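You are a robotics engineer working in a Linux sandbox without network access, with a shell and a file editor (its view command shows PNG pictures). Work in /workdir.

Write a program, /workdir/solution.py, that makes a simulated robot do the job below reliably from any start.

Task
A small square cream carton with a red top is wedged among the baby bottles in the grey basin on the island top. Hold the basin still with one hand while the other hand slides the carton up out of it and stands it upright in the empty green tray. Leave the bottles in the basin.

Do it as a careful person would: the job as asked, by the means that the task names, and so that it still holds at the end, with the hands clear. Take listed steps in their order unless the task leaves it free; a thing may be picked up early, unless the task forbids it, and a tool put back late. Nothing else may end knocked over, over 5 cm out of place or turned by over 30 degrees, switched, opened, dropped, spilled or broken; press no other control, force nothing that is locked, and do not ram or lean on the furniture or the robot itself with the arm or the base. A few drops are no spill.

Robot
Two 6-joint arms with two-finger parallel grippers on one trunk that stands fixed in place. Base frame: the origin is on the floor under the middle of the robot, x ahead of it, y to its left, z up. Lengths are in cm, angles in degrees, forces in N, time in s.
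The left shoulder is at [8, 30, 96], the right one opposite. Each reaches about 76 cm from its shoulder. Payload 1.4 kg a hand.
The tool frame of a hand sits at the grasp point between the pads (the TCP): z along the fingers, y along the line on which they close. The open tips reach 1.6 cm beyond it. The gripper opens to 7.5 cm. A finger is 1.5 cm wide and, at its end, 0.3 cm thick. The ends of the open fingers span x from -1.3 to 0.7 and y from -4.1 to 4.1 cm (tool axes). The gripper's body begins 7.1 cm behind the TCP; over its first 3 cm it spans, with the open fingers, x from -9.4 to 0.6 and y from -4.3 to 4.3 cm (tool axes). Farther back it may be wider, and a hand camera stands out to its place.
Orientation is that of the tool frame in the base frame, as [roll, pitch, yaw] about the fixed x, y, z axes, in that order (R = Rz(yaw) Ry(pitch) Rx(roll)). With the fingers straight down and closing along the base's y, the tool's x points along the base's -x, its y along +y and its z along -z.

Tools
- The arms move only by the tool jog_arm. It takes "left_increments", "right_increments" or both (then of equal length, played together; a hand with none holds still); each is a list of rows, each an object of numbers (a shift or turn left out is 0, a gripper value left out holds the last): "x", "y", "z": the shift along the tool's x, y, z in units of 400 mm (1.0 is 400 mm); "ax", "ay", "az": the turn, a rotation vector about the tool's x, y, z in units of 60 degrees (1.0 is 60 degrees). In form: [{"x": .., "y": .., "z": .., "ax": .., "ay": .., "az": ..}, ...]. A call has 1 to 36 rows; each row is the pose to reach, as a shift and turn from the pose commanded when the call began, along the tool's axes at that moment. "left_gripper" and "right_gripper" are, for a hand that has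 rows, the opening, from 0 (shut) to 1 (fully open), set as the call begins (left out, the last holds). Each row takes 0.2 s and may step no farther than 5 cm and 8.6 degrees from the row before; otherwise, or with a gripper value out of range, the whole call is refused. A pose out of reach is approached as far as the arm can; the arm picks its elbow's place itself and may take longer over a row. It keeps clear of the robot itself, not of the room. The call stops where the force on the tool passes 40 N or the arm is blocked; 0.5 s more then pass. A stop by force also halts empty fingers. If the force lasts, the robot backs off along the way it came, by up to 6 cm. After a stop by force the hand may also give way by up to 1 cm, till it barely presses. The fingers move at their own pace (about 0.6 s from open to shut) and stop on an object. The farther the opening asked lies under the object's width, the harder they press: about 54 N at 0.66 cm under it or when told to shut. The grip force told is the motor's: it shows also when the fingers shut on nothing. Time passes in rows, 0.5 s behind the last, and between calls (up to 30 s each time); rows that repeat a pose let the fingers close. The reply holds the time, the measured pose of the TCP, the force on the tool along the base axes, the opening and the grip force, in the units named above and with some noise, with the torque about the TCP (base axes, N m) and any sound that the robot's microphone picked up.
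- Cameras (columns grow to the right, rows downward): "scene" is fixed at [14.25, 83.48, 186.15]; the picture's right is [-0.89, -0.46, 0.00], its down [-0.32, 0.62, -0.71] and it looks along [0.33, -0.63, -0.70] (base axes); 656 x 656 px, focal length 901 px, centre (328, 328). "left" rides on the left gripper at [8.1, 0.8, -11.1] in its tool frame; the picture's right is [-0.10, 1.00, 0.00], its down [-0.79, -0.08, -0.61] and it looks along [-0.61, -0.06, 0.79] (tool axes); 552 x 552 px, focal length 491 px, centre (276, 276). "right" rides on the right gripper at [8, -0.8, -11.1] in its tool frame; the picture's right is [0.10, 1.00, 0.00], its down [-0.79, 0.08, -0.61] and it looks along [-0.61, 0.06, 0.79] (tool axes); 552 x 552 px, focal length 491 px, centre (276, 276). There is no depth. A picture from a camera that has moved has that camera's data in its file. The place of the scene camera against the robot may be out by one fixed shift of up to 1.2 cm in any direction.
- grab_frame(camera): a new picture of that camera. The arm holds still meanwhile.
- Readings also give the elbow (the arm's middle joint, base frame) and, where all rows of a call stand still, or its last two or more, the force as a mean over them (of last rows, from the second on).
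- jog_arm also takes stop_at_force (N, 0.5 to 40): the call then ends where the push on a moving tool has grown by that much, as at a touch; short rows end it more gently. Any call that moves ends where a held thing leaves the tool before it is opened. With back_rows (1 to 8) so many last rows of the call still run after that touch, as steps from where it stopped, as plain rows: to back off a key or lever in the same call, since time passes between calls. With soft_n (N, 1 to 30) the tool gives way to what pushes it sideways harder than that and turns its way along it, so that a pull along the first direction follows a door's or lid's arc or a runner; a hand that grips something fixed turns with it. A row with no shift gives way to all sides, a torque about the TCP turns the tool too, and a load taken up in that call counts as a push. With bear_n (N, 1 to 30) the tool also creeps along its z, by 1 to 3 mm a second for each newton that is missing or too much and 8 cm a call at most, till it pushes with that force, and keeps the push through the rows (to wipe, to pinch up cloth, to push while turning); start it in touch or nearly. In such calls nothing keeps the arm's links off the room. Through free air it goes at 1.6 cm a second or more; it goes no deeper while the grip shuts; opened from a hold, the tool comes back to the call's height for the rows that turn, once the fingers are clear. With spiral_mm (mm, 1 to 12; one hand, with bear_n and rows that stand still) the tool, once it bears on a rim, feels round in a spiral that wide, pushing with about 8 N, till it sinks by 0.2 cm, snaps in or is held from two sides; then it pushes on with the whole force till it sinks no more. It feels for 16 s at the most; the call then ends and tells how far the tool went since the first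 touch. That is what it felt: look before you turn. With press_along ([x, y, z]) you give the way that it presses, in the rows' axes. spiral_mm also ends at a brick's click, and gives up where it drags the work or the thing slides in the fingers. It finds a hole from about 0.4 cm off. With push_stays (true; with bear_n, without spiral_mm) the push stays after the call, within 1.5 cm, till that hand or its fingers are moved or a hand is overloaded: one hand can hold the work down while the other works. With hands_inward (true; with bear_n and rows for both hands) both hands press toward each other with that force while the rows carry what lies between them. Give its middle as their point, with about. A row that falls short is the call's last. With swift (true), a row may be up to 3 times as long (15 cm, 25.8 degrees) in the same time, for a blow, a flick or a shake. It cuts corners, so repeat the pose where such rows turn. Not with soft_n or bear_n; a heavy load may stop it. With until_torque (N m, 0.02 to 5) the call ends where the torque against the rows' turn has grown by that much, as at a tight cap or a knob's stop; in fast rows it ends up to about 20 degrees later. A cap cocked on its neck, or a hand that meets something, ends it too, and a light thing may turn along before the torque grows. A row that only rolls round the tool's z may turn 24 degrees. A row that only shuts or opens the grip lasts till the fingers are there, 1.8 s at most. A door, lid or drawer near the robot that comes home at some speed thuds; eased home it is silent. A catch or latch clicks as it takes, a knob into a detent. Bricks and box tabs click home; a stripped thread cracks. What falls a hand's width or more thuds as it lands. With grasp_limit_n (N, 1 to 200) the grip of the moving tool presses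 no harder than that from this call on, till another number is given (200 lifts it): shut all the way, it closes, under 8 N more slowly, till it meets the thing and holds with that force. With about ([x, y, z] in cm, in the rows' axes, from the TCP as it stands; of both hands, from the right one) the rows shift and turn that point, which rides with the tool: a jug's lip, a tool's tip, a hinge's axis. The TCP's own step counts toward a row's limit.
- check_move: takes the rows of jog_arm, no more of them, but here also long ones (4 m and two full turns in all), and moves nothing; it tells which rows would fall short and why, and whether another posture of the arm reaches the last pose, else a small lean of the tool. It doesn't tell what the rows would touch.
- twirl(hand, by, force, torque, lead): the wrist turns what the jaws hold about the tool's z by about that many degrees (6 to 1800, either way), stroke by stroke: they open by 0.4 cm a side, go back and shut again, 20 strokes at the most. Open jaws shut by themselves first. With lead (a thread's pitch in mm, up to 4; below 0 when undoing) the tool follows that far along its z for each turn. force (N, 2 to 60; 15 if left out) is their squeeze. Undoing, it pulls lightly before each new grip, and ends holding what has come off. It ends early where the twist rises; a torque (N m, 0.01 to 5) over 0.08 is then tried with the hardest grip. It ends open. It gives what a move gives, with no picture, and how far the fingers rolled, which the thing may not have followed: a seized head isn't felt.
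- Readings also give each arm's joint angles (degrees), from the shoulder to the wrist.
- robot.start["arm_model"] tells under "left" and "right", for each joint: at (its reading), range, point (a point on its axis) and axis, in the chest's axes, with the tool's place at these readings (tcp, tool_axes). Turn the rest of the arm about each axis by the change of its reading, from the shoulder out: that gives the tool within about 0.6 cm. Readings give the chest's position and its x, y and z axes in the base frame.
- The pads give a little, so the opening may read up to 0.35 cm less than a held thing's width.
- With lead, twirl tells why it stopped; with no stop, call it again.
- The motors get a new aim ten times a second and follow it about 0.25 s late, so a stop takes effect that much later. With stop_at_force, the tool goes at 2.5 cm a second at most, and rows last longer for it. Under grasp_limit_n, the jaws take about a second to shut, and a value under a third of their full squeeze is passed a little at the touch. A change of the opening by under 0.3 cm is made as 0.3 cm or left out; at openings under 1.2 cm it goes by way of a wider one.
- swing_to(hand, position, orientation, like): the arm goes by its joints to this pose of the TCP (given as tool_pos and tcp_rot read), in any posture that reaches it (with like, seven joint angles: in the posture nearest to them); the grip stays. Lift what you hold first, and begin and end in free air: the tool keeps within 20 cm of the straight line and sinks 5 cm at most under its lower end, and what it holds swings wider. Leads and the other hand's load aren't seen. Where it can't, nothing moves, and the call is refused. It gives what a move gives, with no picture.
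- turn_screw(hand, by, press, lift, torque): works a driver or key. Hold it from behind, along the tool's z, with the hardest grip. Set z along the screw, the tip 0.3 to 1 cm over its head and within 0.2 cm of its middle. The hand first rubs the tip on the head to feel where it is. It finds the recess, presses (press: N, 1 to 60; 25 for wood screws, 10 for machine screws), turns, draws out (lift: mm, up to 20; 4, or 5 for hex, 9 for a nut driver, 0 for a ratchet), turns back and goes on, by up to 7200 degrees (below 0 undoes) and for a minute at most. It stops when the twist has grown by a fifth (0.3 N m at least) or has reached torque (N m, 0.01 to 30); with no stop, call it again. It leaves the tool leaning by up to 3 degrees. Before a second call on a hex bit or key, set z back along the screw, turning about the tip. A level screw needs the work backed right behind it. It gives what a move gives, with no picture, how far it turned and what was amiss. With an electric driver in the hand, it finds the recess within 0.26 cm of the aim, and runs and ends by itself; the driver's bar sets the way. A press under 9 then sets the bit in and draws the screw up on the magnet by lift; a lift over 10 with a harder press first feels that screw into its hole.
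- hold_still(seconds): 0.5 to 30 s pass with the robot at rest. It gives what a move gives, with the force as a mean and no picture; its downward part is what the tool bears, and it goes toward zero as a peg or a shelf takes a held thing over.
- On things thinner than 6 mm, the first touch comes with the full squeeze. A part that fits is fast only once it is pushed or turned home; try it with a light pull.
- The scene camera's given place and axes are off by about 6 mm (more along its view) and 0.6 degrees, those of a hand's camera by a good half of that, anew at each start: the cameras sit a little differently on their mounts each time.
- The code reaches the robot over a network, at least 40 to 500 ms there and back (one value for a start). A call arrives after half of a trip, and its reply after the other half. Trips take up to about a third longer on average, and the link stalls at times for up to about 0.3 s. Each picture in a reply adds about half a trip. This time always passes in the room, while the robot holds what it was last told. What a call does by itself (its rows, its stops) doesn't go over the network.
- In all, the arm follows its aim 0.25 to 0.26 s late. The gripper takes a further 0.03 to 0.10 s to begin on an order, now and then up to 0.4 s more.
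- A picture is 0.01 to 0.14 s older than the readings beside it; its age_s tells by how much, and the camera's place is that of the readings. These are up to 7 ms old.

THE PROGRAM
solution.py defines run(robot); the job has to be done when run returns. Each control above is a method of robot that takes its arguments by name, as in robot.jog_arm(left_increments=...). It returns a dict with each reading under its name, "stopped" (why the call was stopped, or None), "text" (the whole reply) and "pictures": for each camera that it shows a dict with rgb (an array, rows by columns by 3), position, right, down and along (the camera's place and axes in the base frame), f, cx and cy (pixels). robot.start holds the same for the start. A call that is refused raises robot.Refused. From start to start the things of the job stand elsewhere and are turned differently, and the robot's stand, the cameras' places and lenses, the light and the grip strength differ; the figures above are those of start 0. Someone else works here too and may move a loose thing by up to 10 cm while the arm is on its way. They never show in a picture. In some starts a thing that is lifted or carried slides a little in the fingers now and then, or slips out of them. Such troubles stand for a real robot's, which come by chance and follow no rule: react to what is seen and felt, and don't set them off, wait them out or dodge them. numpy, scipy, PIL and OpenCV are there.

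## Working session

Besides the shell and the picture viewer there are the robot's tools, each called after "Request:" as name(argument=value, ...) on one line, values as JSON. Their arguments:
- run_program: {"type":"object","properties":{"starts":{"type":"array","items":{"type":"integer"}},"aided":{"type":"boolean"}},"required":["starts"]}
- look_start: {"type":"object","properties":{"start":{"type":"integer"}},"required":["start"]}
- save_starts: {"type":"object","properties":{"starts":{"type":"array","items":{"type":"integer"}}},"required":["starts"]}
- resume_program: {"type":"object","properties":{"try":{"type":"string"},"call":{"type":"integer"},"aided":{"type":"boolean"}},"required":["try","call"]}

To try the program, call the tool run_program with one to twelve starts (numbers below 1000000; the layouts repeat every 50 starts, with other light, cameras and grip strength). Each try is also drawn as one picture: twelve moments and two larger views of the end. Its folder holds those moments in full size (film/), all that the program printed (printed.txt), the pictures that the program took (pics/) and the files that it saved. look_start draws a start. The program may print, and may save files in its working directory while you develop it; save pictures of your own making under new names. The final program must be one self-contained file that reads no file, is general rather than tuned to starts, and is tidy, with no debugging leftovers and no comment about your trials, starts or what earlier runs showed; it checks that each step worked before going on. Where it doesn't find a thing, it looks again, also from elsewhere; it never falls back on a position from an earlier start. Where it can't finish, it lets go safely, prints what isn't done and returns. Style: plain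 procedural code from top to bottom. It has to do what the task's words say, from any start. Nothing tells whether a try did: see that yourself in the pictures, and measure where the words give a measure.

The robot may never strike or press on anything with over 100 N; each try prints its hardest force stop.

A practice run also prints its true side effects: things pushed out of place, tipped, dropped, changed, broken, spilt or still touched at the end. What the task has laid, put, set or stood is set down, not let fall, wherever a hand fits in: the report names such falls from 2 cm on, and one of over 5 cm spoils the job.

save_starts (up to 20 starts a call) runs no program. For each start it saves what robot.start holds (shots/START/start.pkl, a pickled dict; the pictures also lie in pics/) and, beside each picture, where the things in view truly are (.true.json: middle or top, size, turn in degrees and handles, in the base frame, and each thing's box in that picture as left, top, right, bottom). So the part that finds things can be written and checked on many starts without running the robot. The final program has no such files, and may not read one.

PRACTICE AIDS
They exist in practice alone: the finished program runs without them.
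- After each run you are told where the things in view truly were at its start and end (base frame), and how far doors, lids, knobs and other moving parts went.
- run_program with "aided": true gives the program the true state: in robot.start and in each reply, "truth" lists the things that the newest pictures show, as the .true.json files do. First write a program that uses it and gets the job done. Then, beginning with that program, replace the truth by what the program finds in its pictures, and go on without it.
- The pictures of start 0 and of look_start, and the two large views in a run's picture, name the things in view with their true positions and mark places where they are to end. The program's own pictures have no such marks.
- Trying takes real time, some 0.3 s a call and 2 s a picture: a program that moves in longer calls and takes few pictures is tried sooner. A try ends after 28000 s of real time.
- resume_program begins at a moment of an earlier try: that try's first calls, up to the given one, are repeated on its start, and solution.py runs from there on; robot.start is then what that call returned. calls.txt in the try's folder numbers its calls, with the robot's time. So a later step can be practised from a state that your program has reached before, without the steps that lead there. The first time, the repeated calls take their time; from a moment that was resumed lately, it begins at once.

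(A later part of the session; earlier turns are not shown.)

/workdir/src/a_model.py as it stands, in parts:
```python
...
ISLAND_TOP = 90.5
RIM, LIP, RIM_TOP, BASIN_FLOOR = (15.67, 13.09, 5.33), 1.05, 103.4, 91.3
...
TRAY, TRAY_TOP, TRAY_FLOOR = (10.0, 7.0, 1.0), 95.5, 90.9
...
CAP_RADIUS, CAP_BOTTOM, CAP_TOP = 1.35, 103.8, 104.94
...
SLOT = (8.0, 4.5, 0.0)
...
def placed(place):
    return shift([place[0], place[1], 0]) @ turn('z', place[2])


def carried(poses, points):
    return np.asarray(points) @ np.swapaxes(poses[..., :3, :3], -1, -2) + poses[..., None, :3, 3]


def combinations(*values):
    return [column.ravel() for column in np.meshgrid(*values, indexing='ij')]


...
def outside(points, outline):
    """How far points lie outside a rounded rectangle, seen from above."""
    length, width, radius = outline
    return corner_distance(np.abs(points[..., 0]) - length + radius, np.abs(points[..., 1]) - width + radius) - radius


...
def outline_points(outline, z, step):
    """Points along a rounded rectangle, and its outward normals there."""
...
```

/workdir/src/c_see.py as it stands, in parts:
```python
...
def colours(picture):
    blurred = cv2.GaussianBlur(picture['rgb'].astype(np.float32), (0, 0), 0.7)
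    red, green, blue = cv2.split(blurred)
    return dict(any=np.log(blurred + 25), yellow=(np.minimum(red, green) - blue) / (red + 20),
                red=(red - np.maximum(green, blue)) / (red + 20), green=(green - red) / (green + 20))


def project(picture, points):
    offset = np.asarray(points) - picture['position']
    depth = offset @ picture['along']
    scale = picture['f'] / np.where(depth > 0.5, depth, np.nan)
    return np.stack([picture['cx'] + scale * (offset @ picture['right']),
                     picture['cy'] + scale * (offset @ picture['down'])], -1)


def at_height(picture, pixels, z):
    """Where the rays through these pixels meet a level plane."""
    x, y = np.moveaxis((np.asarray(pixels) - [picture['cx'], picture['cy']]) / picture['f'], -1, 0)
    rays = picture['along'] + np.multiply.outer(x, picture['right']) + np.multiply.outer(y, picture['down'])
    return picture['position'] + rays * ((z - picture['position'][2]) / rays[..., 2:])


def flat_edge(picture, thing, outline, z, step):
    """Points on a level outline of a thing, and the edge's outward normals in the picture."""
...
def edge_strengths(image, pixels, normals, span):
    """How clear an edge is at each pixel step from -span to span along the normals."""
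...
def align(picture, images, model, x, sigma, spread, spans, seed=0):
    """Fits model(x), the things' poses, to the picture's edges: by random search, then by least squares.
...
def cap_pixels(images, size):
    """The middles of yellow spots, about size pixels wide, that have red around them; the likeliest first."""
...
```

```bash
cd /workdir/runs; tail -n +4 006_start4/trace.txt | cut -c1-220; for k in 6 12; do echo == $k; tail -n +4 006_start$k/trace.txt | cut -c1-220; done
```

```text
t7.9 l 8 gripper=1.00 at [ 38.9  13.  113.6] err [0.  0.2 0.6] lag [ 0.   0.6 -0.  -0.1  0.  -0.1] dq [11  8  1 -8  0  0] Fz 0.6 w 7.51 0.0  
   truth view bot [57.5, 11.7, 97.1] 180 0 lid [49.5, 7.2, 104.4] 90 0 tab [40.9, -22.5, 93.0] -151 0
fit [-0.08  0.03  0.05 -1.31  0.97 -0.56  0.02 -0.01  0.03  0.24 -0.49 -0.98 -0.01  0.09  0.12] {'basin': 0.79, 'carton': 0.8} [108, 108, 108, 48, 53, 45]
hold -0.39499999999999996 [ 45.33  24.57 102.46]
t12.3 l 11 gripper=0.53 at [ 43.5  23.7 108.6] err [ 0.1 -0.3 -0.3] lag [-0.4  0.4 -0.5  0.4  0.   0.2] dq [-4  8 -6  7  4 10] Fz -3.3 w 4.0 0.1  
t13.4 l 2 at [ 43.5  24.  108.9] err [ 0.1  0.  -0. ] lag [-0.3  0.2 -0.3  0.4  0.1  0.3] dq [0 0 0 0 0 0] Fz -3.4 w 4.0 0.1  
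t16.2 l 11 at [ 45.3  24.7 102.6] err [0.  0.2 0.1] lag [-0.2 -0.2  0.5 -0.6 -0.4 -0.2] dq [ 0  0  5 -5  0  0] Fz 1.5 w 4.0 0.0  
t19.0 l 3 limit_n=15.00 gripper=0.00 at [ 45.6  24.5 102.6] err [ 0.3 -0.3  0. ] lag [-0.2 -0.1  0.2  0.4  0.5  0. ] dq [0 0 0 0 0 0] Fz 0.0 w 1.7 12.4  
t24.3 r 23 gripper=1.00 at [ 44.9   3.3 111.6] err [-0.  -0.   0.6] lag [ 0.   0.8 -0.8 -0.  -0.1 -0.1] dq [ 9  6 -3 -2  0  0] Fz -7.2 w 7.51 0.1  
   truth view bot [57.4, 11.8, 97.1] 180 0 lid [49.4, 7.3, 104.4] 90 0 tab [40.9, -22.5, 93.0] -151 0
fit [ 0.03  0.12  0.39  1.5   0.7  -2.38 -0.01 -0.   -0.01  0.15  0.11 -0.15 -0.02 -0.13  0.09] {'basin': 0.65, 'carton': 0.82} [112, 112, 112, 26, 26, 25]
grip [ 49.31   7.2  104.55] 75.0
t28.8 r 14 gripper=0.73 at [ 46.5   4.9 107.9] err [0.2 0.2 0.8] lag [-0.1  0.6  0.7 -0.8 -0.4  0.2] dq [  0   2  11 -14   0   0] Fz 4.3 w 5.51 0.0  
t29.8 r 2 at [ 46.4   4.7 106.9] err [ 0.   0.  -0.2] lag [-0.2  0.4  0.5 -0.3 -0.6  0.3] dq [ 0  0  1 -1  0  0] Fz 2.3 w 5.51 0.1  
t31.8 r 7 at [ 49.    6.9 104.6] err [-0.3 -0.3 -0.8] lag [-0.   0.6 -0.5 -0.7 -0.1  0.4] dq [ 0  4 -4  0  0  0] Fz -1.3 w 5.51 0.1  
t32.9 r 2 at [ 49.3   7.3 105.5] err [-0.   0.1  0.1] lag [-0.   0.7 -0.5 -0.6 -0.  -0. ] dq [ 0  0 -1  0  1  0] Fz -0.6 w 5.51 0.2  
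t34.3 r 3 gripper=0.52 at [ 49.4   7.3 105.7] err [0.1 0.  0.2] lag [-0.   0.7 -0.4 -0.3 -0.   0. ] dq [0 0 0 0 0 0] Fz 0.1 w 3.89 0.0  
t35.7 r 4 at [ 49.4   7.4 105.4] err [0.1 0.2 0.6] lag [-0.   0.6  0.4 -0.2 -0.  -0.2] dq [ 0  0  1 -1  0  0] Fz 1.9 w 3.89 0.0  
t37.3 r 5 at [ 49.3   7.3 104.3] err [-0.   0.1  0.1] lag [-0.1  0.7  0.4  0.1  0.1 -0.2] dq [ 0  0  1 -1  0  0] Fz 0.5 w 3.89 0.0  
t38.6 r 3 at [ 49.5   7.2 104.3] err [0.1 0.  0.7] lag [ 0.   1.   0.8  0.4  0.2 -0.2] dq [ 0  0  1 -1  0  0] Fz 3.7 w 3.89 0.0  
   truth touch bot [57.4, 11.8, 97.1] 180 0 lid [49.4, 7.3, 104.4] 90 0 tab [40.9, -22.5, 93.0] -151 0
t40.8 r 3 limit_n=25.00 gripper=0.00 at [ 49.5   7.3 104.3] err [0.  0.1 0.1] lag [-0.   0.9  0.5  1.2  0.3 -0.2] dq [0 0 0 0 0 0] Fz 0.3 w 2.55 26.3  
t42.4 r 5 at [ 49.    6.9 104.5] err [ 0.4  0.4 -2. ] lag [-0.  -1.3 -0.2  3.1  0.3 -0.2] dq [ 0 -2 -2  6  0  0] Fz -2.9 w 2.55 26.5  
t44.5 r 7 at [ 48.    6.3 107.1] err [-0.6 -0.2 -2.5] lag [-0.2 -2.1 -1.1  0.2  0.4 -0.6] dq [ 0  0 -4  4  0  0] Fz -6.7 w 2.55 26.4  
t47.1 r 10 at [ 48.    5.8 113.6] err [-0.6 -0.7 -0.9] lag [-0.1 -1.4 -1.5 -3.   0.4 -0.2] dq [ 0  1 -5  5  0  0] Fz -5.6 w 2.55 26.5  
t49.5 r 9 at [ 48.4   6.1 119.3] err [-0.2 -0.4  0.8] lag [ 0.  -0.5 -1.2 -3.6  0.3  0.2] dq [ 0  1 -5  4  0  0] Fz -7.4 w 2.55 26.4  
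   truth lifted bot [57.1, 11.2, 97.1] 179 0 lid [48.2, 6.2, 119.3] 89 1 tab [40.9, -22.5, 93.0] -151 0
   truth lifted bot [57.1, 11.2, 97.1] 179 0 lid [48.2, 6.2, 119.3] 89 1 tab [40.9, -22.5, 93.0] -151 0
   truth tray bot [57.1, 11.2, 97.1] 179 0 lid [48.2, 6.2, 119.3] 90 1 tab [40.9, -22.5, 93.0] -151 0
down [ 40.9  -22.5  104.15]
t57.1 r 32 at [ 40.9 -22.4 106.2] err [0.  0.1 0.1] lag [-0.3 -0.7 -0.9 -3.9 -0.3  0.1] dq [ 0  0  7 -8  0  0] Fz 0.2 w 2.55 26.0  
   truth low bot [57.1, 11.2, 97.1] 179 0 lid [40.7, -22.1, 106.4] 61 1 tab [40.9, -22.5, 93.0] -151 0
t59.1 r 6 at [ 40.8 -22.5 105.3] err [-0.1 -0.   0.2] lag [-0.5 -0.5 -0.5 -4.6 -0.7  0.1] dq [ 0  0  1 -2  0  0] Fz -0.8 w 2.55 26.2  
t60.7 r 5 at [ 40.9 -22.5 104.6] err [ 0.  -0.   0.1] lag [-0.2 -0.3 -0.5 -4.4 -0.4  0.1] dq [ 0  0  1 -2  0  0] Fz 0.0 w 2.55 25.6  
t62.1 r 4 at [ 40.9 -22.5 103.9] err [-0.  -0.   0.1] lag [-0.1 -0.  -0.7 -4.2 -0.2  0. ] dq [ 0  0  1 -2  0  0] Fz -0.4 w 2.55 26.2  
t63.6 r 4 at [ 41.1 -22.4 103.9] err [0.2 0.1 0.8] lag [-0.1  0.1 -0.1 -3.6 -0.   0. ] dq [ 0  1  1 -2  0  0] Fz 0.1 w 2.55 26.1  
   truth down bot [57.1, 11.2, 97.1] 179 0 lid [41.0, -22.1, 104.0] 61 1 tab [40.9, -22.5, 93.0] -151 0
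t65.4 r 3 gripper=1.00 at [ 41.4 -22.4 104.7] err [0.3 0.  0.8] lag [-0.   0.2 -0.2 -1.6  0.1  0. ] dq [0 0 0 0 0 0] Fz -0.6 w 7.47 0.0  
t68.6 r 13 at [ 34.1 -24.  109.6] err [0.3 0.  0.3] lag [ 0.1  0.1 -0.6  0.3  0.4  0.1] dq [ 0 -5 -2  7  0  0] Fz -1.7 w 7.47 0.1  
t70.0 l 3 gripper=0.53 at [ 45.5  24.4 102.5] err [-0.1 -0.1 -0.1] lag [-0.2  0.   0.   0.4  0.8  0.3] dq [0 0 0 0 0 0] Fz 1.9 w 3.96 0.1  
t72.4 l 9 at [ 43.3  24.4 108.7] err [-0.1  0.4 -0.2] lag [ 0.3 -0.  -0.3  0.2  0.4  0.3] dq [ 1  1 -6  6  1  1] Fz -2.9 w 3.96 0.0  
== 6
t10.3 l 13 gripper=1.00 at [ 48.4  11.9 115.9] err [ 0.  -0.   0.9] lag [-0.  -0.   0.7 -0.3  0.1  0.1] dq [11  8 -8  2  3  3] Fz -4.2 w 7.5 0.1  
   truth view bot [62.7, 18.6, 97.1] -135 0 lid [60.2, 9.8, 104.4] 135 0 tab [74.0, -19.7, 93.0] 171 0
fit [-0.1  -0.13 -0.22  0.34 -0.65 -0.13 -0.03  0.01 -0.02  0.71  0.11  0.78 -0.04 -0.12  0.21] {'basin': 0.97, 'carton': 0.83} [106, 106, 106, 20, 25, 25]
hold -0.495 [ 47.97  21.13 102.61]
t14.4 l 10 gripper=0.53 at [ 46.3  20.9 109.2] err [-0.   0.1 -0.1] lag [-0.1  0.2  0.3  0.  -0.4  0.5] dq [-5  2  3  4 -1 16] Fz 2.2 w 4.0 0.1  
t17.5 l 12 at [ 47.9  21.1 102. ] err [-0.  -0.  -0.6] lag [-0.1 -0.4 -0.1  0.1 -0.3 -0. ] dq [ 0  0  5 -5  0  0] Fz 2.8 w 4.0 0.0  
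t18.6 l 2 at [ 47.9  21.1 102.4] err [-0.  -0.  -0.2] lag [-0.  -0.7 -0.2 -0.  -0.1 -0.3] dq [ 0 -1  0  0  0 -1] Fz -0.2 w 4.0 0.0  
t21.8 l 3 limit_n=15.00 gripper=0.00 at [ 47.8  21.2 102.3] err [-0.1  0.  -0.1] lag [-0.  -0.6 -0.4 -0.  -0.1  0.4] dq [0 0 0 0 0 0] Fz 0.4 w 1.02 25.0  
t25.3 r 14 gripper=1.00 at [ 52.1   3.8 111.7] err [-0.1 -0.1  0.8] lag [ 0.3  0.6 -0.7  0.1  0.1 -0.2] dq [ 8  8 -4 -5  0  0] Fz -5.0 w 7.5 0.1  
   truth view bot [62.7, 18.6, 97.1] -135 0 lid [60.3, 9.7, 104.4] 135 0 tab [74.0, -19.7, 93.0] 171 0
fit [-0.28  0.46  0.87  2.19  1.53 -2.89 -0.02 -0.01  0.03  1.97 -0.66 -0.05  0.11  0.15 -0.18] {'basin': 0.94, 'carton': 0.82} [154, 154, 154, 40, 40, 40]
grip [ 58.3    8.57 104.49] 77.50000000000001
t29.1 r 10 gripper=0.73 at [ 55.4   6.3 107.7] err [-0.1  0.5  0.8] lag [-0.3  0.7  0.4 -0.3 -0.6 -0. ] dq [ -1   2   8 -15  -4   0] Fz 2.0 w 5.49 0.1  
t30.1 r 2 at [ 55.5   5.9 106.8] err [-0. -0. -0.] lag [-0.2  0.7  0.3 -0.3 -0.1  0.2] dq [-1  0  1  0 -1  0] Fz 1.0 w 5.49 0.0  
t32.6 r 9 at [ 58.5   8.2 104.8] err [ 0.2 -0.4 -0.4] lag [ 0.4  0.7 -0.6  0.5  0.7  0.2] dq [ 0  3 -4  1  0  0] Fz -1.0 w 5.49 0.1  
t33.7 r 2 at [ 58.3   8.6 105.3] err [-0.  0. -0.] lag [ 0.3  0.7 -0.8  0.8  0.4  0.2] dq [ 1  0 -1  1  1  0] Fz -1.4 w 5.49 0.1  
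t35.1 r 3 gripper=0.52 at [ 58.3   8.6 105.3] err [0. 0. 0.] lag [ 0.3  0.7 -0.7  0.7  0.5  0.2] dq [0 0 0 0 0 0] Fz -0.7 w 3.91 0.2  
t36.4 r 3 at [ 58.3   8.6 105.2] err [0.  0.1 0.5] lag [ 0.2  0.8  0.2 -0.   0.2  0.2] dq [ 0  0  1 -1  0  0] Fz 1.2 w 3.91 0.1  
t38.1 r 5 at [ 58.4   8.7 104.2] err [0.1 0.1 0.2] lag [ 0.1  0.7  0.3  0.4 -0.   0.2] dq [ 0  0  1 -2  0  0] Fz 3.4 w 3.91 0.1  
t39.3 r 3 at [ 58.4   8.7 104.1] err [0.1 0.1 0.7] lag [ 0.1  0.8  0.7  0.9 -0.1  0.2] dq [ 0  0  1 -1  0  0] Fz 2.7 w 3.91 0.1  
   truth touch bot [62.7, 18.6, 97.1] -135 0 lid [60.3, 9.7, 104.4] 135 0 tab [74.0, -19.7, 93.0] 171 0
t41.4 r 3 limit_n=25.00 gripper=0.00 at [ 58.6   8.6 104.2] err [ 0.1 -0.1  0.1] lag [ 0.1  0.9  0.6  1.3 -0.7  0.2] dq [0 0 0 0 0 0] Fz 1.0 w 2.64 24.6  
t43.1 r 5 at [ 58.2   8.1 104.4] err [ 0.3  0.2 -2.1] lag [-0.  -0.7 -0.6  3.  -1.1 -0. ] dq [ 0 -2 -3  6 -1  0] Fz -1.8 w 2.64 24.9  
t45.2 r 7 at [ 57.1   7.5 106.2] err [-0.9 -0.4 -3.3] lag [-0.1 -1.5 -1.4 -1.9 -0.7  0.1] dq [ 0  0 -5  4  0  0] Fz -3.0 w 2.64 25.4  
t48.1 r 11 at [ 57.6   7.8 114.1] err [-0.4 -0.2 -0.4] lag [-0.  -1.2 -1.4 -3.8 -0.2  0.3] dq [ 0  0 -3  1  0  0] Fz -1.9 w 2.64 24.8  
t50.7 r 10 at [ 57.    7.6 119. ] err [ 0.1 -0.3  0.5] lag [ 0.4 -0.7 -1.5 -3.5  0.2  0.3] dq [ 1  1 -5  4  1  0] Fz -5.8 w 2.64 24.3  
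   truth lifted bot [62.7, 18.6, 97.1] -135 0 lid [58.2, 8.8, 118.9] 135 7 tab [74.0, -19.7, 93.0] 171 0
   truth lifted bot [62.7, 18.6, 97.1] -135 0 lid [58.2, 8.8, 118.9] 136 7 tab [74.0, -19.7, 93.0] 171 0
   truth tray bot [62.7, 18.6, 97.1] -135 0 lid [58.2, 8.8, 118.9] 136 7 tab [74.0, -19.7, 93.0] 171 0
down [ 73.01 -19.54 104.09]
t58.8 r 32 at [ 73.  -19.  105.4] err [-0.1  0.6 -0.7] lag [-0.2 -1.5 -0.7 -4.9 -0.2  0.1] dq [ 0 -1  8 -7  0  0] Fz -0.8 w 2.64 25.0  
t59.8 r 2 at [ 73.2 -19.4 105.6] err [ 0.2  0.1 -0.5] lag [-0.3 -2.3 -0.1 -5.3 -0.4  0.1] dq [-1 -1  1 -1  0  0] Fz -0.8 w 2.64 24.7  
t60.9 r 2 at [ 73.2 -19.5 105.4] err [ 0.2  0.  -0.7] lag [-0.4 -3.1 -0.  -5.  -0.5  0. ] dq [ 0 -1  1  0  0  0] Fz -2.9 w 2.64 24.1  
t62.0 r 2 at [ 73.  -19.7 106.4] err [-0.  -0.1  0.3] lag [-0.3 -2.7 -0.2 -4.6 -0.5  0. ] dq [ 0 -1  0  0  0  0] Fz -1.8 w 2.64 24.8  
   truth low bot [62.7, 18.6, 97.1] -135 0 lid [74.8, -18.3, 106.2] 100 6 tab [74.0, -19.7, 93.0] 171 0
t63.8 r 5 at [ 72.9 -19.6 105.1] err [-0.1 -0.1 -0. ] lag [-0.2 -2.6 -0.4 -4.8 -0.6 -0. ] dq [ 0  0  2 -1  0  0] Fz -1.2 w 2.64 24.6  
t65.3 r 4 at [ 73.  -19.6 104.7] err [-0.  -0.   0.3] lag [-0.1 -2.4 -0.2 -4.9 -0.3 -0. ] dq [ 0  0  1 -2  0  0] Fz -1.6 w 2.64 24.7  
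t66.8 r 4 at [ 73.  -19.6 104.3] err [ 0.  -0.   0.6] lag [ 0.  -2.1 -0.1 -4.7  0.2 -0.1] dq [ 0  0  2 -2  0  0] Fz -0.6 w 2.64 26.0  
t68.4 r 5 at [ 73.2 -19.4 104.2] err [0.2 0.1 1.2] lag [-0.  -1.6 -0.3 -2.6  0.3 -0.1] dq [ 0  0  1 -1  0  0] Fz -0.2 w 2.64 25.2  
   truth down bot [62.7, 18.6, 97.1] -134 0 lid [75.2, -18.2, 104.1] 101 6 tab [74.0, -19.7, 93.0] 171 0
t70.1 r 3 gripper=1.00 at [ 73.4 -19.4 105.5] err [0.2 0.  1.3] lag [-0.1 -1.2 -0.3 -0.5  0.1 -0.1] dq [0 0 0 0 0 0] Fz 0.0 w 7.47 0.1  
t73.2 r 12 at [ 65.6 -20.7 110.5] err [-0.  -0.1  1. ] lag [ 0.  -0.7  0.3 -0.6  0.1 -0.1] dq [ 0 -6  6  0  0  0] Fz 2.2 w 7.47 0.1  
t74.6 l 3 gripper=0.53 at [ 47.8  21.1 102.4] err [-0.  -0.1  0.1] lag [-0.  -0.4 -0.4  0.1  0.2  0.5] dq [0 0 0 0 0 0] Fz -1.3 w 4.03 0.0  
t77.3 l 10 at [ 46.2  20.9 109.8] err [-0.1  0.1  0.6] lag [ 0.3  0.1  0.  -0.   0.5  0.5] dq [ 0  1 -7  5  0  0] Fz -4.0 w 4.03 0.0  
== 12
t10.8 r 23 gripper=1.00 at [ 53.7  -5.9 111.5] err [ 0.  -0.2  0.6] lag [ 0.1  0.7 -0.7  0.   0.3  0.3] dq [ 7 10 -3 -2  3  2] Fz -6.8 w 7.51 0.0  
   truth view bot [57.5, -12.2, 97.1] 0 0 lid [65.5, -7.7, 104.4] -90 0 tab [69.3, 21.8, 93.0] -131 0
fit [ 0.06 -0.28 -0.65 -0.71  0.2  -0.15 -0.02  0.   -0.01 -0.05 -0.17  0.01 -0.23 -0.1   0.36] {'carton': 0.49, 'basin': 0.53} [54, 54, 54, 19, 19, 19]
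hold -0.495 [ 42.45  -6.73 102.61]
t16.6 r 19 gripper=0.53 at [ 41.7  -7.9 109.3] err [0.2 0.2 0.1] lag [-0.2  0.3 -0.1  0.2 -0.4 -0.2] dq [  0   1   0   6  -8 -14] Fz -1.7 w 4.0 0.2  
t19.7 r 13 at [ 42.5  -6.9 102. ] err [ 0.1 -0.2 -0.6] lag [ 0.1 -0.5  0.1 -0.3 -0.3  0.1] dq [ 0  0  5 -5  0  0] Fz 2.0 w 4.0 0.1  
t20.7 r 2 at [ 42.5  -6.7 102.4] err [ 0.  -0.  -0.2] lag [ 0.2 -0.8  0.3 -0.6 -0.1  0.3] dq [ 0 -1  0 -1  0  0] Fz 0.9 w 4.0 0.1  
t23.9 r 3 limit_n=15.00 gripper=0.00 at [ 42.8  -6.6 102.7] err [0.4 0.1 0.3] lag [ 0.2 -0.4 -0.2  0.9 -0.4  0.3] dq [0 0 0 0 0 0] Fz 1.7 w 1.07 28.6  
t27.6 l 15 gripper=1.00 at [ 53.1   8.6 113.4] err [-0.1  0.5  0.5] lag [ 0.   0.4 -0.3 -0.5 -0.5 -0.2] dq [ 4 12 -8 -3 -6 -5] Fz -4.4 w 7.51 0.0  
   truth view bot [57.3, -12.2, 97.1] 0 0 lid [65.3, -7.6, 104.4] -90 0 tab [69.3, 21.8, 93.0] -131 0
fit [-0.03  0.12 -0.14 -3.43 -1.27 -1.88  0.08 -0.01  0.03  0.58 -0.4  -0.24 -0.   -0.06 -0.41] {'carton': 0.83, 'basin': 0.7} [123, 123, 123]
grip [ 66.    -8.08 104.43] 80.00000000000001
t31.2 l 12 gripper=0.73 at [ 63.5  -5.1 107.3] err [ 0.  -0.1  0.7] lag [0.1 0.5 0.2 0.  0.1 0.3] dq [  2   7   3 -14   1   5] Fz 2.6 w 5.51 0.0  
t32.2 l 2 at [ 63.5  -5.  106.7] err [0.  0.  0.1] lag [ 0.1  0.5  0.5 -0.1  0.1  0.4] dq [0 0 0 1 1 0] Fz 0.9 w 5.51 0.0  
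t35.6 l 14 at [ 65.9  -8.  105. ] err [-0.1  0.1 -0.2] lag [ 0.2  1.  -0.9  0.6  0.2  0.5] dq [ 0  3 -5  2  0  0] Fz -2.5 w 5.51 0.0  
t36.6 l 2 at [ 65.9  -8.1 105.3] err [-0.1 -0.1  0.1] lag [ 0.1  1.  -0.8  0.5  0.1  0.6] dq [ 0  0 -1  1  0  0] Fz -1.2 w 5.51 0.1  
t38.0 l 3 gripper=0.52 at [ 66.   -8.1 105.3] err [ 0. -0.  0.] lag [ 0.1  0.7  0.1 -0.2  0.1  0.6] dq [0 0 0 0 0 0] Fz -1.8 w 3.89 0.2  
t39.8 l 6 at [ 66.2  -8.2 104.6] err [ 0.2 -0.1 -0. ] lag [ 0.1 -0.   1.  -0.2  0.2  0.7] dq [ 0  0  2 -2  0  0] Fz 2.1 w 3.89 0.0  
t41.6 l 6 at [ 66.3  -8.2 104.4] err [ 0.3 -0.1  0.4] lag [ 0.1 -0.3  0.7  2.3  0.2  0.5] dq [ 0 -1  2 -1  0  0] Fz 2.7 w 3.92 0.1  
t42.9 l 4 at [ 66.2  -8.1 104.3] err [ 0.2 -0.1  0.9] lag [0.2 0.  0.6 3.8 0.1 0.3] dq [0 0 1 1 0 0] Fz 3.6 w 3.92 0.4  
   truth touch bot [57.3, -12.2, 97.1] 0 0 lid [65.2, -7.5, 104.4] -88 1 tab [69.3, 21.8, 93.0] -131 0
t45.0 l 3 limit_n=25.00 gripper=0.00 at [ 66.3  -8.  104.3] err [0.1 0.1 0. ] lag [ 0.2  0.1  0.6  3.8 -0.3  0.4] dq [0 0 0 0 0 0] Fz 1.0 w 2.67 20.3  
t47.1 l 7 at [ 66.   -7.3 104.6] err [-0.4 -0.2 -1.8] lag [-0.1 -0.9  1.2  0.9 -0.4  0.6] dq [-1 -2  1 -1 -1  0] Fz 1.1 w 2.67 20.2  
t49.5 l 9 at [ 64.9  -5.1 104.6] err [-0.4 -0.  -4.8] lag [-0.3 -2.6 -0.9 -2.1 -0.3  0.4] dq [-1 -3  1  1 -1  0] Fz -4.7 w 2.67 20.2  
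t52.0 l 10 at [ 62.7  -4.7 113.6] err [-0.1  0.3 -0.8] lag [-0.  -2.4 -1.6 -3.5 -0.1  0.4] dq [ 0 -4  0  4  0  0] Fz -4.8 w 2.67 20.1  
t54.2 l 8 at [ 61.2  -5.4 118.8] err [-0.1  0.2  0.4] lag [ 0.1 -2.1 -1.4 -3.7  0.1  0.2] dq [ 0  0 -5  4  0  0] Fz -6.1 w 2.67 20.5  
   truth lifted bot [57.3, -12.1, 97.1] 0 0 lid [59.9, -5.1, 118.7] -89 4 tab [69.3, 21.8, 93.0] -131 0
   truth lifted bot [57.3, -12.1, 97.1] 0 0 lid [59.9, -5.1, 118.7] -89 4 tab [69.3, 21.8, 93.0] -131 0
   truth tray bot [57.3, -12.1, 97.1] 0 0 lid [59.9, -5.1, 118.7] -89 4 tab [69.3, 21.8, 93.0] -131 0
down [ 69.3   21.8  104.03]
t61.6 l 32 at [ 69.1  21.5 107.1] err [-0.2 -0.3  1.1] lag [-0.1 -1.3 -0.8 -4.5  0.3  0.1] dq [ 0  1  7 -8  0  0] Fz -0.5 w 2.64 23.4  
t62.6 l 2 at [ 69.2  21.8 106.8] err [-0.1 -0.   0.8] lag [-0.1 -0.6 -0.5 -4.9  0.3  0.1] dq [ 0  1  1 -1  0  0] Fz -2.0 w 2.64 24.0  
t63.6 l 2 at [ 69.3  21.9 105.9] err [-0.   0.1 -0.1] lag [-0.1 -0.6 -1.  -4.1  0.3  0. ] dq [0 1 0 0 0 0] Fz -2.7 w 2.64 23.4  
   truth low bot [57.2, -12.1, 97.1] 0 0 lid [67.8, 22.1, 106.1] -47 2 tab [69.3, 21.8, 93.0] -131 0
t65.2 l 4 at [ 69.3  21.8 105.2] err [-0.   0.   0.1] lag [-0.1 -0.4 -1.1 -4.2  0.1 -0.1] dq [ 0  0  1 -1  0  0] Fz -1.7 w 2.64 23.7  
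t66.6 l 4 at [ 69.4  21.8 104.4] err [ 0.1 -0.   0.1] lag [-0.1 -0.7 -0.4 -4.7  0.1 -0.1] dq [ 0  1  1 -2  0  0] Fz -1.0 w 2.64 23.8  
t68.2 l 5 at [ 69.4  21.8 103.8] err [ 0.1 -0.   0.2] lag [-0.1 -0.8 -0.3 -4.3 -0.  -0.2] dq [ 0  0  1 -1  0  0] Fz 0.1 w 2.64 23.5  
t69.5 l 4 at [ 69.4  21.8 103.8] err [0.1 0.  0.8] lag [-0.1 -0.4 -0.  -3.6 -0.  -0.2] dq [ 0  0  1 -1  0  0] Fz 0.0 w 2.64 23.4  
   truth down bot [57.2, -12.1, 97.1] 0 0 lid [67.9, 22.2, 104.0] -46 1 tab [69.3, 21.8, 93.0] -131 0
t71.3 l 3 gripper=1.00 at [ 69.7  21.8 104.6] err [ 0.3 -0.   0.9] lag [-0.  -0.5  0.1 -1.6  0.1 -0.2] dq [0 0 0 0 0 0] Fz -0.2 w 7.51 0.1  
t73.8 l 10 at [ 62.3  22.8 109.5] err [ 0.4 -0.   1. ] lag [-0.  -0.8  0.7  0.2  0.  -0.2] dq [ 0 -7  6  1  0  0] Fz 0.2 w 7.51 0.0  
t75.2 r 3 gripper=0.53 at [ 42.5  -6.7 102.8] err [-0.3 -0.1  0.1] lag [ 0.1 -0.1 -0.1  0.  -0.3  0.4] dq [0 0 0 0 0 0] Fz 0.7 w 3.94 0.0  
t77.8 r 10 at [ 41.3  -7.9 109.5] err [-0.2  0.2  0.2] lag [-0.1  0.5 -0.7  0.6 -0.2 -0. ] dq [ 0  2 -7  6  0  0] Fz -4.6 w 3.94 0.1  
```

Request:
save_starts(starts=[50,51,52,53,54,55,56,57,58,59,60,61,62,63,64,65,66,67,68,69])

```text
shots/50: start.pkl, pics/000_scene.true.json, pics/000_right.true.json, pics/000_left.true.json
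shots/51: start.pkl, pics/000_scene.true.json, pics/000_right.true.json, pics/000_left.true.json
shots/52: start.pkl, pics/000_scene.true.json, pics/000_right.true.json, pics/000_left.true.json
shots/53: start.pkl, pics/000_scene.true.json, pics/000_right.true.json, pics/000_left.true.json
shots/54: start.pkl, pics/000_scene.true.json, pics/000_right.true.json, pics/000_left.true.json
shots/55: start.pkl, pics/000_scene.true.json, pics/000_right.true.json, pics/000_left.true.json
shots/56: start.pkl, pics/000_scene.true.json, pics/000_right.true.json, pics/000_left.true.json
shots/57: start.pkl, pics/000_scene.true.json, pics/000_right.true.json, pics/000_left.true.json
shots/58: start.pkl, pics/000_scene.true.json, pics/000_right.true.json, pics/000_left.true.json
shots/59: start.pkl, pics/000_scene.true.json, pics/000_right.true.json, pics/000_left.true.json
shots/60: start.pkl, pics/000_scene.true.json, pics/000_right.true.json, pics/000_left.true.json
shots/61: start.pkl, pics/000_scene.true.json, pics/000_right.true.json, pics/000_left.true.json
shots/62: start.pkl, pics/000_scene.true.json, pics/000_right.true.json, pics/000_left.true.json
shots/63: start.pkl, pics/000_scene.true.json, pics/000_right.true.json, pics/000_left.true.json
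shots/64: start.pkl, pics/000_scene.true.json, pics/000_right.true.json, pics/000_left.true.json
shots/65: start.pkl, pics/000_scene.true.json, pics/000_right.true.json, pics/000_left.true.json
shots/66: start.pkl, pics/000_scene.true.json, pics/000_right.true.json, pics/000_left.true.json
shots/67: start.pkl, pics/000_scene.true.json, pics/000_right.true.json, pics/000_left.true.json
shots/68: start.pkl, pics/000_scene.true.json, pics/000_right.true.json, pics/000_left.true.json
shots/69: start.pkl, pics/000_scene.true.json, pics/000_right.true.json, pics/000_left.true.json
```

Request:
save_starts(starts=[70,71,72,73,74,75,76,77,78,79,80,81,82,83,84,85,86,87,88,89])

```text
shots/70: start.pkl, pics/000_scene.true.json, pics/000_right.true.json, pics/000_left.true.json
shots/71: start.pkl, pics/000_scene.true.json, pics/000_right.true.json, pics/000_left.true.json
shots/72: start.pkl, pics/000_scene.true.json, pics/000_right.true.json, pics/000_left.true.json
shots/73: start.pkl, pics/000_scene.true.json, pics/000_right.true.json, pics/000_left.true.json
shots/74: start.pkl, pics/000_scene.true.json, pics/000_right.true.json, pics/000_left.true.json
shots/75: start.pkl, pics/000_scene.true.json, pics/000_right.true.json, pics/000_left.true.json
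shots/76: start.pkl, pics/000_scene.true.json, pics/000_right.true.json, pics/000_left.true.json
shots/77: start.pkl, pics/000_scene.true.json, pics/000_right.true.json, pics/000_left.true.json
shots/78: start.pkl, pics/000_scene.true.json, pics/000_right.true.json, pics/000_left.true.json
shots/79: start.pkl, pics/000_scene.true.json, pics/000_right.true.json, pics/000_left.true.json
shots/80: start.pkl, pics/000_scene.true.json, pics/000_right.true.json, pics/000_left.true.json
shots/81: start.pkl, pics/000_scene.true.json, pics/000_right.true.json, pics/000_left.true.json
shots/82: start.pkl, pics/000_scene.true.json, pics/000_right.true.json, pics/000_left.true.json
shots/83: start.pkl, pics/000_scene.true.json, pics/000_right.true.json, pics/000_left.true.json
shots/84: start.pkl, pics/000_scene.true.json, pics/000_right.true.json, pics/000_left.true.json
shots/85: start.pkl, pics/000_scene.true.json, pics/000_right.true.json, pics/000_left.true.json
shots/86: start.pkl, pics/000_scene.true.json, pics/000_right.true.json, pics/000_left.true.json
shots/87: start.pkl, pics/000_scene.true.json, pics/000_right.true.json, pics/000_left.true.json
shots/88: start.pkl, pics/000_scene.true.json, pics/000_right.true.json, pics/000_left.true.json
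shots/89: start.pkl, pics/000_scene.true.json, pics/000_right.true.json, pics/000_left.true.json
```

```bash
cd /workdir; cat >> src/c_see.py <<'E'
def in_workspace(point):
    return 25 < point[0] < 95 and abs(point[1]) < 60


def find_basin(picture):
    """The poses of the basin and of the carton in it, from the scene camera, or None."""
    images, fits = colours(picture), []
    sigma = np.array([1, 1, 5, 0.5, 0.5, 3])
    size = 2 * CAP_RADIUS * picture['f'] * picture['along'][2] / (CAP_TOP - picture['position'][2])
    caps = [at_height(picture, pixel, (CAP_BOTTOM + CAP_TOP) / 2) for pixel in cap_pixels(images, size)]
    for cap in [cap for cap in caps if in_workspace(cap)][:3]:
        cartons = [placed([cap[0], cap[1], yaw]) for yaw in range(0, 360, 5)]
        support = []
        for carton in cartons:
            basin = carton @ np.linalg.inv(placed(SLOT))
            points, normals = flat_edge(picture, basin, np.subtract(RIM, LIP / 2), RIM_TOP, 1.0)
            strengths = edge_strengths(images['any'], project(picture, carried(basin, points)), normals, 9)
            support.append(strengths[:, :9].max(1).sum() + strengths[:, 10:].max(1).sum())
        peaks = np.flatnonzero(support == maximum_filter1d(support, 5, mode='wrap'))
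        for i in sorted(peaks, key=lambda i: -support[i])[:4]:
            def model(x, carton=cartons[i]):
                return dict(basin=carton @ placed(x[:3]) @ np.linalg.inv(placed(SLOT)),
                            carton=carton @ placed(x[:3]) @ placed(x[3:]))
            x, score, shares = align(picture, images, model, np.zeros(6), sigma, np.diag(sigma ** 2), (14, 5, 5))
            fits.append((score, shares, model(x)))
    _, shares, things = max(fits, key=lambda fit: fit[0], default=(0, {}, None))
    DEBUG('fit', picture, things or {}, '', shares, [round(f[0]) for f in fits])
    return things if shares.get('basin', 0) > 0.35 and shares.get('carton', 0) > 0.3 else None


def tray_support(rays, places, blur):
    """How well trays at these places fit the outline of a green patch: it lies on their silhouette or within it."""
    offsets = rays - places[:, None, None, :2]
    cos, sin = (part(np.radians(places[:, 2, None, None])) for part in (np.cos, np.sin))
    local = np.stack([cos * offsets[..., 0] + sin * offsets[..., 1], cos * offsets[..., 1] - sin * offsets[..., 0]], -1)
    beyond = outside(local, TRAY).min(1)
    return (np.exp(-(beyond / blur) ** 2) - np.clip(beyond / blur - 1, 0, 2)).mean(1)


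def find_tray(picture):
    """The pose of the green tray from the scene camera, and the share of it that is in view; or None and 0."""
    image = colours(picture)
    green = cv2.morphologyEx((image['green'] > 0.16).astype(np.uint8), cv2.MORPH_OPEN, np.ones((3, 3)))
    count, labels, stats, middles = cv2.connectedComponentsWithStats(green)
    levels, random, found = np.linspace(ISLAND_TOP, TRAY_TOP, 5), np.random.default_rng(0), []
    spots = at_height(picture, middles, levels[2])
    for i in [i for i in range(1, count) if stats[i, 4] > 800 and in_workspace(spots[i])]:
        near = [j for j in range(1, count) if stats[j, 4] > 150 and np.linalg.norm(spots[j] - spots[i]) < 16]
        patch = np.isin(labels, near).astype(np.uint8)
        border = np.concatenate(cv2.findContours(patch, cv2.RETR_EXTERNAL, cv2.CHAIN_APPROX_NONE)[0])[:, 0] + 0.5
        rays = np.array([at_height(picture, border[::len(border) // 120 + 1], z)[:, :2] for z in levels])
        places = np.stack(combinations(spots[i, 0] + np.arange(-6, 7, 1.5), spots[i, 1] + np.arange(-6, 7, 1.5),
                                       np.arange(0, 180, 12.0)), 1)
        for blur in (1.2, 0.8, 0.5, 0.35, 0.25, 0.25):
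            support = tray_support(rays, places, blur)
            best = places[np.argsort(-support)[:12]]
            places = np.vstack([best, np.repeat(best, 40, 0) + random.normal(size=(480, 3)) * blur * [0.5, 0.5, 4]])
        corners = np.concatenate([outline_points(TRAY, z, 1)[0] for z in levels[[0, -1]]])
        hull = cv2.convexHull(project(picture, carried(placed(best[0]), corners)).astype(np.float32))
        share = patch.sum() / cv2.contourArea(hull)
        DEBUG('tray', best[0], round(support.max(), 2), round(share, 2))
        if support.max() > 0.3 and share < 1.15:
            found.append((placed(best[0]), share))
    return max(found, key=lambda one: one[1], default=(None, 0))


E
cat > dev/t_scene.py <<'E'
import sys,json,time,pickle,glob
exec(open('src/a_model.py').read()+open('src/c_see.py').read())
np.set_printoptions(precision=1,suppress=True,linewidth=200)
D=[]
def DEBUG(*a): D.append(a)
def yaw(T): return np.degrees(np.arctan2(T[1,0],T[0,0]))
ks=list(map(int,sys.argv[1:])) or sorted(int(p.split('/')[1]) for p in glob.glob('shots/*'))
for k in ks:
    t=json.load(open(f'shots/{k}/pics/000_scene.true.json'))['things']; pic=pickle.load(open(f'shots/{k}/start.pkl','rb'))['pictures']['scene']
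    b=[x for x in t if x['name']=='bottle basin'][0]; tr=[x for x in t if x['name']=='tablet tray']
    D.clear(); t0=time.time(); th=find_basin(pic); tray,share=find_tray(pic); o=[k]
    if th: o+=['B',th['basin'][:2,3]-b['centre'][:2],round((yaw(th['basin'])-b['yaw']+180)%360-180,1)]
    else: o+=['B NONE']
    o+=[[round(float(D[0][4].get(n,0)),2) for n in('basin','carton')],sorted(D[0][5])[::-1][:2]]
    if tray is not None and tr: o+=['T',tray[:2,3]-(tr[0].get('top') or tr[0]['centre'])[:2],round((yaw(tray)-tr[0]['yaw']+90)%180-90)]
    else: o+=['T NONE' if tray is None else 'T FALSE']
    print(*o,[tuple(map(float,d[2:])) for d in D[1:]],round(time.time()-t0,1))
E
export OMP_NUM_THREADS=1; python dev/t_scene.py
```

```text
0 B [-1.9  1.4] -0.5 [0.88, 1.0] [175, 96] T [-2.6  3.1] 0 [(0.44, 0.89)] 0.4
1 B [ 1.8 -2.3] -0.3 [0.63, 0.92] [145, 108] T [ 2.9 -1.3] -1 [(0.5, 0.97)] 0.8
2 B [ 0.3 -0.9] 0.8 [0.49, 0.89] [133, 101] T [ 0.1 -1.6] 1 [(0.53, 0.95)] 0.4
3 B [-0.1  1.3] -0.3 [0.85, 0.95] [173, 112] T [1.1 0.7] 0 [(0.49, 0.95)] 0.6
4 B [0.4 1.4] -0.0 [0.7, 0.84] [147, 104] T [-1.1 -0.3] 0 [(0.72, 0.98)] 0.3
5 B [-1.8 -0.9] -0.2 [0.52, 0.96] [146, 126] T [-0.4 -0.8] -1 [(0.61, 0.99)] 0.3
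6 B [2.5 0.6] -0.6 [0.89, 0.99] [170, 111] T [1.6 1.1] -1 [(0.53, 0.97)] 0.6
7 B [2. 3.] -0.5 [0.67, 0.96] [149, 117] T [1.8 1.5] 1 [(0.64, 0.96)] 0.8
8 B [1.1 0. ] -0.9 [0.54, 0.9] [147, 122] T [ 0.4 -0.3] -1 [(0.55, 0.96)] 0.8
9 B [-0.4 -0.6] -0.1 [0.46, 1.0] [140, 96] T [-0.6 -2.2] 1 [(0.55, 0.97)] 0.4
10 B [-0.9  2. ] -0.4 [0.48, 0.9] [130, 104] T [0.1 1.2] -1 [(0.93, 1.01)] 0.3
11 B [-2.3  1.5] -0.7 [0.48, 0.95] [132, 72] T [-1.4  0.7] 0 [(0.88, 1.0)] 0.8
12 B [0.1 0.4] -0.2 [0.57, 0.87] [144, 107] T [-0.1  0.4] 1 [(0.51, 0.84)] 0.3
13 B [ 1.5 -2.2] -0.7 [0.92, 1.0] [188, 120] T [ 1.4 -1.3] -1 [(0.55, 0.97)] 0.4
14 B [-0.5  0.2] 0.1 [0.47, 0.95] [126, 73] T [-0.5 -0.5] 1 [(0.5, 0.93)] 0.4
15 B [0.9 0.2] -1.0 [0.72, 0.91] [162, 92] T [0.6 0.4] 0 [(0.49, 0.92)] 0.9
16 B [ 0.  -0.9] -0.5 [0.7, 0.97] [152, 107] T [ 0.6 -0.8] 0 [(0.68, 0.68)] 0.3
17 B [-1.2  3.5] -0.1 [0.37, 0.47] [92, 60] T [0.1 2.4] -1 [(0.5, 1.02)] 0.6
18 B [1.2 1.9] 1.1 [0.48, 0.99] [142, 122] T [0.9 1.4] 1 [(0.69, 0.91)] 0.9
19 B [ 0.  -0.6] 0.3 [0.6, 0.95] [135, 99] T [-0.3 -0.4] 0 [(0.75, 1.02)] 0.4
20 B [ 1.2 -1. ] 0.2 [0.68, 0.9] [161, 97] T [ 1.4 -0.7] 0 [(0.5, 0.93), (0.18, 0.03)] 1.0
21 B [1.  2.4] 0.3 [0.52, 0.99] [145, 77] T [0.2 1.1] 1 [(0.86, 1.02)] 0.4
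22 B [-2.1  0.5] 0.3 [0.41, 0.99] [135, 106] T [-0.8 -0.1] 0 [(0.78, 0.9)] 0.9
23 B [1.2 0.2] -0.1 [0.48, 1.0] [159, 118] T [1.6 0.8] 0 [(0.54, 0.95)] 0.4
24 B [-0.2 -1.7] 0.0 [0.68, 0.97] [166, 112] T [-0.5 -1.9] 0 [(0.51, 0.87)] 0.8
25 B [-0.7  0.2] -0.1 [0.55, 0.86] [127, 92] T [-0.  -0.7] 0 [(0.53, 0.9)] 0.9
26 B [0.3 2.7] -0.0 [0.7, 0.67] [131, 102] T [0.7 1.8] -1 [(0.52, 0.39)] 0.9
27 B [-1.3  1.4] -0.4 [0.69, 0.95] [152, 89] T [-0.5  0.7] -1 [(0.78, 1.0)] 0.4
28 B [ 0.4 -0.6] 0.3 [0.44, 0.96] [142, 129] T [1.4 0.4] 0 [(0.74, 0.99)] 0.8
29 B [ 0.8 -0.2] 1.6 [0.48, 1.0] [127, 94] T [ 1.4 -0.3] 0 [(0.53, 0.89)] 0.4
30 B [0.  1.1] -1.1 [0.61, 0.91] [147, 114] T [-0.5  1.8] -1 [(0.53, 0.87)] 0.7
31 B [ 0.1 -1. ] -0.5 [0.48, 0.99] [159, 109] T [1.2 0.1] 0 [(0.58, 0.96)] 0.3
32 B [-0.6  2.3] -0.2 [0.68, 0.98] [150, 101] T [-0.4  1. ] 0 [(0.67, 1.0)] 0.8
33 B [-0.5 -0.5] 0.0 [0.79, 0.97] [166, 112] T [-0.7 -0.1] 0 [(0.6, 0.97)] 0.4
34 B [-1.3  0.2] 0.4 [0.67, 0.86] [162, 110] T [-2.  -0.2] 0 [(0.74, 1.01), (0.2, 0.03)] 0.4
35 B [-0.5 -1.4] -0.2 [0.62, 0.99] [156, 84] T [-0.  -0.5] 0 [(0.67, 0.87)] 0.3
36 B [0.4 0.9] -0.7 [0.67, 0.98] [175, 109] T [-0.1  1.5] -2 [(0.5, 0.94)] 0.3
37 B [0.2 0.2] -0.1 [0.48, 0.97] [136, 93] T [ 0.5 -0.5] 0 [(0.54, 0.94)] 0.3
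38 B [-1.5  1.4] 0.2 [0.99, 0.99] [206, 118] T [-1.7  1.3] 0 [(0.56, 0.7)] 0.3
39 B [-1.3  1.3] 0.4 [0.72, 0.99] [160, 86] T [0.1 0.7] 1 [(0.79, 0.87)] 0.4
50 B [-0.2 -0.4] 0.4 [0.67, 1.0] [167, 99] T [-0.1 -0.7] 1 [(0.54, 0.96)] 0.3
51 B [-0.5  0.3] 0.3 [0.48, 0.99] [156, 117] T [-0.5  0.8] 0 [(0.5, 0.88)] 0.3
52 B [ 1.  -1.4] 0.0 [0.58, 0.95] [146, 80] T [ 0.9 -1.6] 0 [(0.51, 0.95)] 0.6
53 B [ 1.2 -0.1] 0.2 [0.67, 0.99] [148, 107] T [1.2 0.9] 0 [(0.53, 0.96)] 0.3
54 B [-1.1  0.3] -0.3 [0.51, 0.86] [137, 100] T [-2.5  0.2] -1 [(0.84, 1.02)] 0.3
55 B [-0.8  0.3] -0.4 [0.77, 0.91] [173, 112] T [-0.9 -0.5] 0 [(0.59, 0.97)] 0.6
56 B [0.6 0.3] -0.0 [0.48, 0.91] [125, 96] T [ 0.  -0.3] 0 [(0.62, 0.98)] 0.3
57 B [-1.   2.6] -0.4 [0.75, 0.99] [141, 123] T [-1.2  1.7] 1 [(0.71, 0.99)] 0.4
58 B [-2.3 -0.5] 0.9 [0.62, 0.76] [131, 89] T [-1.6 -1.6] 1 [(0.5, 0.97)] 0.6
59 B [0.6 0.1] -0.2 [0.6, 0.85] [133, 83] T [-0.3 -1. ] 1 [(0.45, 0.97)] 0.3
60 B [0.6 2.7] -0.8 [0.55, 0.98] [115, 96] T [0.7 0.6] -1 [(0.84, 0.94)] 0.8
61 B [-0.4  1.7] 1.2 [0.44, 0.98] [129, 105] T [0.3 0.6] 1 [(0.89, 1.0)] 0.8
62 B [-0.4  2. ] 0.5 [0.64, 0.83] [150, 105] T [-0.3  3.3] 1 [(0.51, 0.85)] 0.4
63 B [0.3 2.1] 1.7 [0.62, 0.87] [136, 96] T [0.8 1.9] 1 [(0.43, 0.94)] 0.3
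64 B [ 0.9 -0.3] -0.1 [0.62, 1.0] [140, 102] T [ 1.  -0.7] 0 [(0.53, 0.98)] 0.3
65 B [-0.2 -0.1] 0.6 [0.78, 0.97] [162, 126] T [0.4 0.5] 1 [(0.49, 0.88)] 0.7
66 B [-0.2 -0. ] 0.2 [0.5, 0.95] [154, 125] T [0.4 1.1] 2 [(0.61, 0.99)] 0.3
67 B [-1.  -1.9] -0.2 [0.74, 0.77] [140, 97] T [-0.9 -2.3] -3 [(0.49, 0.97)] 0.6
68 B [-0.5 -1.1] -0.1 [0.64, 0.89] [140, 96] T [-0.  -0.9] 0 [(0.49, 0.96)] 0.8
69 B [0.6 0.1] -0.2 [0.52, 0.96] [144, 111] T [0.1 0.1] 0 [(0.64, 0.95)] 0.6
70 B [ 0.5 -0.4] -0.2 [0.55, 0.95] [140, 98] T [ 0.2 -1. ] 0 [(0.62, 0.83)] 0.5
71 B [0.2 0.9] -0.7 [0.49, 0.9] [129, 101] T [0.  1.4] 0 [(0.6, 0.98)] 0.9
72 B [ 0.7 -1.4] -0.3 [0.61, 1.0] [154, 96] T [ 1.  -2.8] -1 [(0.53, 0.96)] 0.4
73 B [-0.7  0.8] 0.2 [0.74, 0.97] [177, 110] T [-0.2  0.4] 0 [(0.54, 0.95)] 0.3
74 B [-1.1 -0.4] 0.1 [0.56, 0.67] [131, 79] T [-1.1 -2.1] 1 [(0.62, 0.98)] 0.6
75 B [-0.2  1.5] -0.4 [0.67, 0.95] [140, 98] T [0.7 0.3] 0 [(0.63, 0.95)] 0.3
76 B [-1.6  3. ] 0.3 [0.66, 0.99] [156, 106] T [-1.3  1.7] 0 [(0.74, 0.99)] 0.3
77 B [-0.  -1.4] 0.6 [0.95, 1.0] [187, 118] T [-0.1 -0.7] 0 [(0.67, 0.98)] 0.4
78 B [0.5 0.3] 0.1 [0.55, 0.9] [141, 105] T [ 1.3 -0.1] 0 [(0.49, 0.96)] 0.9
79 B [ 0.6 -0.5] -0.2 [0.46, 1.0] [147, 96] T [ 0.5 -0.4] 0 [(0.73, 0.94)] 0.8
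80 B [0.6 0.2] 1.2 [0.58, 0.91] [138, 114] T [ 0.1 -0.2] 0 [(0.87, 0.81)] 0.6
81 B [ 2.5 -0.6] 0.5 [0.58, 0.9] [148, 107] T [ 2.9 -0.7] 2 [(0.55, 0.98)] 0.9
82 B [1.  0.1] -0.1 [0.74, 0.93] [151, 76] T [0.4 0.7] 0 [(0.5, 0.96)] 0.8
83 B [-0.6  0.9] -0.3 [0.42, 0.97] [118, 85] T [-0.6  0.5] -1 [(0.58, 0.96)] 0.5
84 B [1.7 2.7] 0.6 [0.64, 1.0] [148, 110] T [1.1 1.6] 0 [(0.95, 1.01)] 0.3
85 B [-1. -0.] -0.6 [0.64, 0.99] [167, 109] T [-0.9 -0.3] -2 [(0.55, 0.89)] 0.3
86 B [0.6 0.4] 0.2 [0.7, 0.96] [154, 103] T [ 0.6 -0.6] 0 [(0.52, 0.93)] 0.6
87 B [1.  2.2] 0.2 [0.58, 0.85] [130, 98] T [0.8 1.4] 1 [(0.79, 1.03)] 0.6
88 B [1.6 0.3] 0.0 [0.59, 0.89] [144, 102] T [1.9 0.4] 1 [(0.44, 0.67)] 0.3
89 B [-0.5 -0.9] 0.4 [0.5, 1.0] [147, 112] T [-0.7 -1. ] 1 [(0.52, 0.95)] 0.6
```

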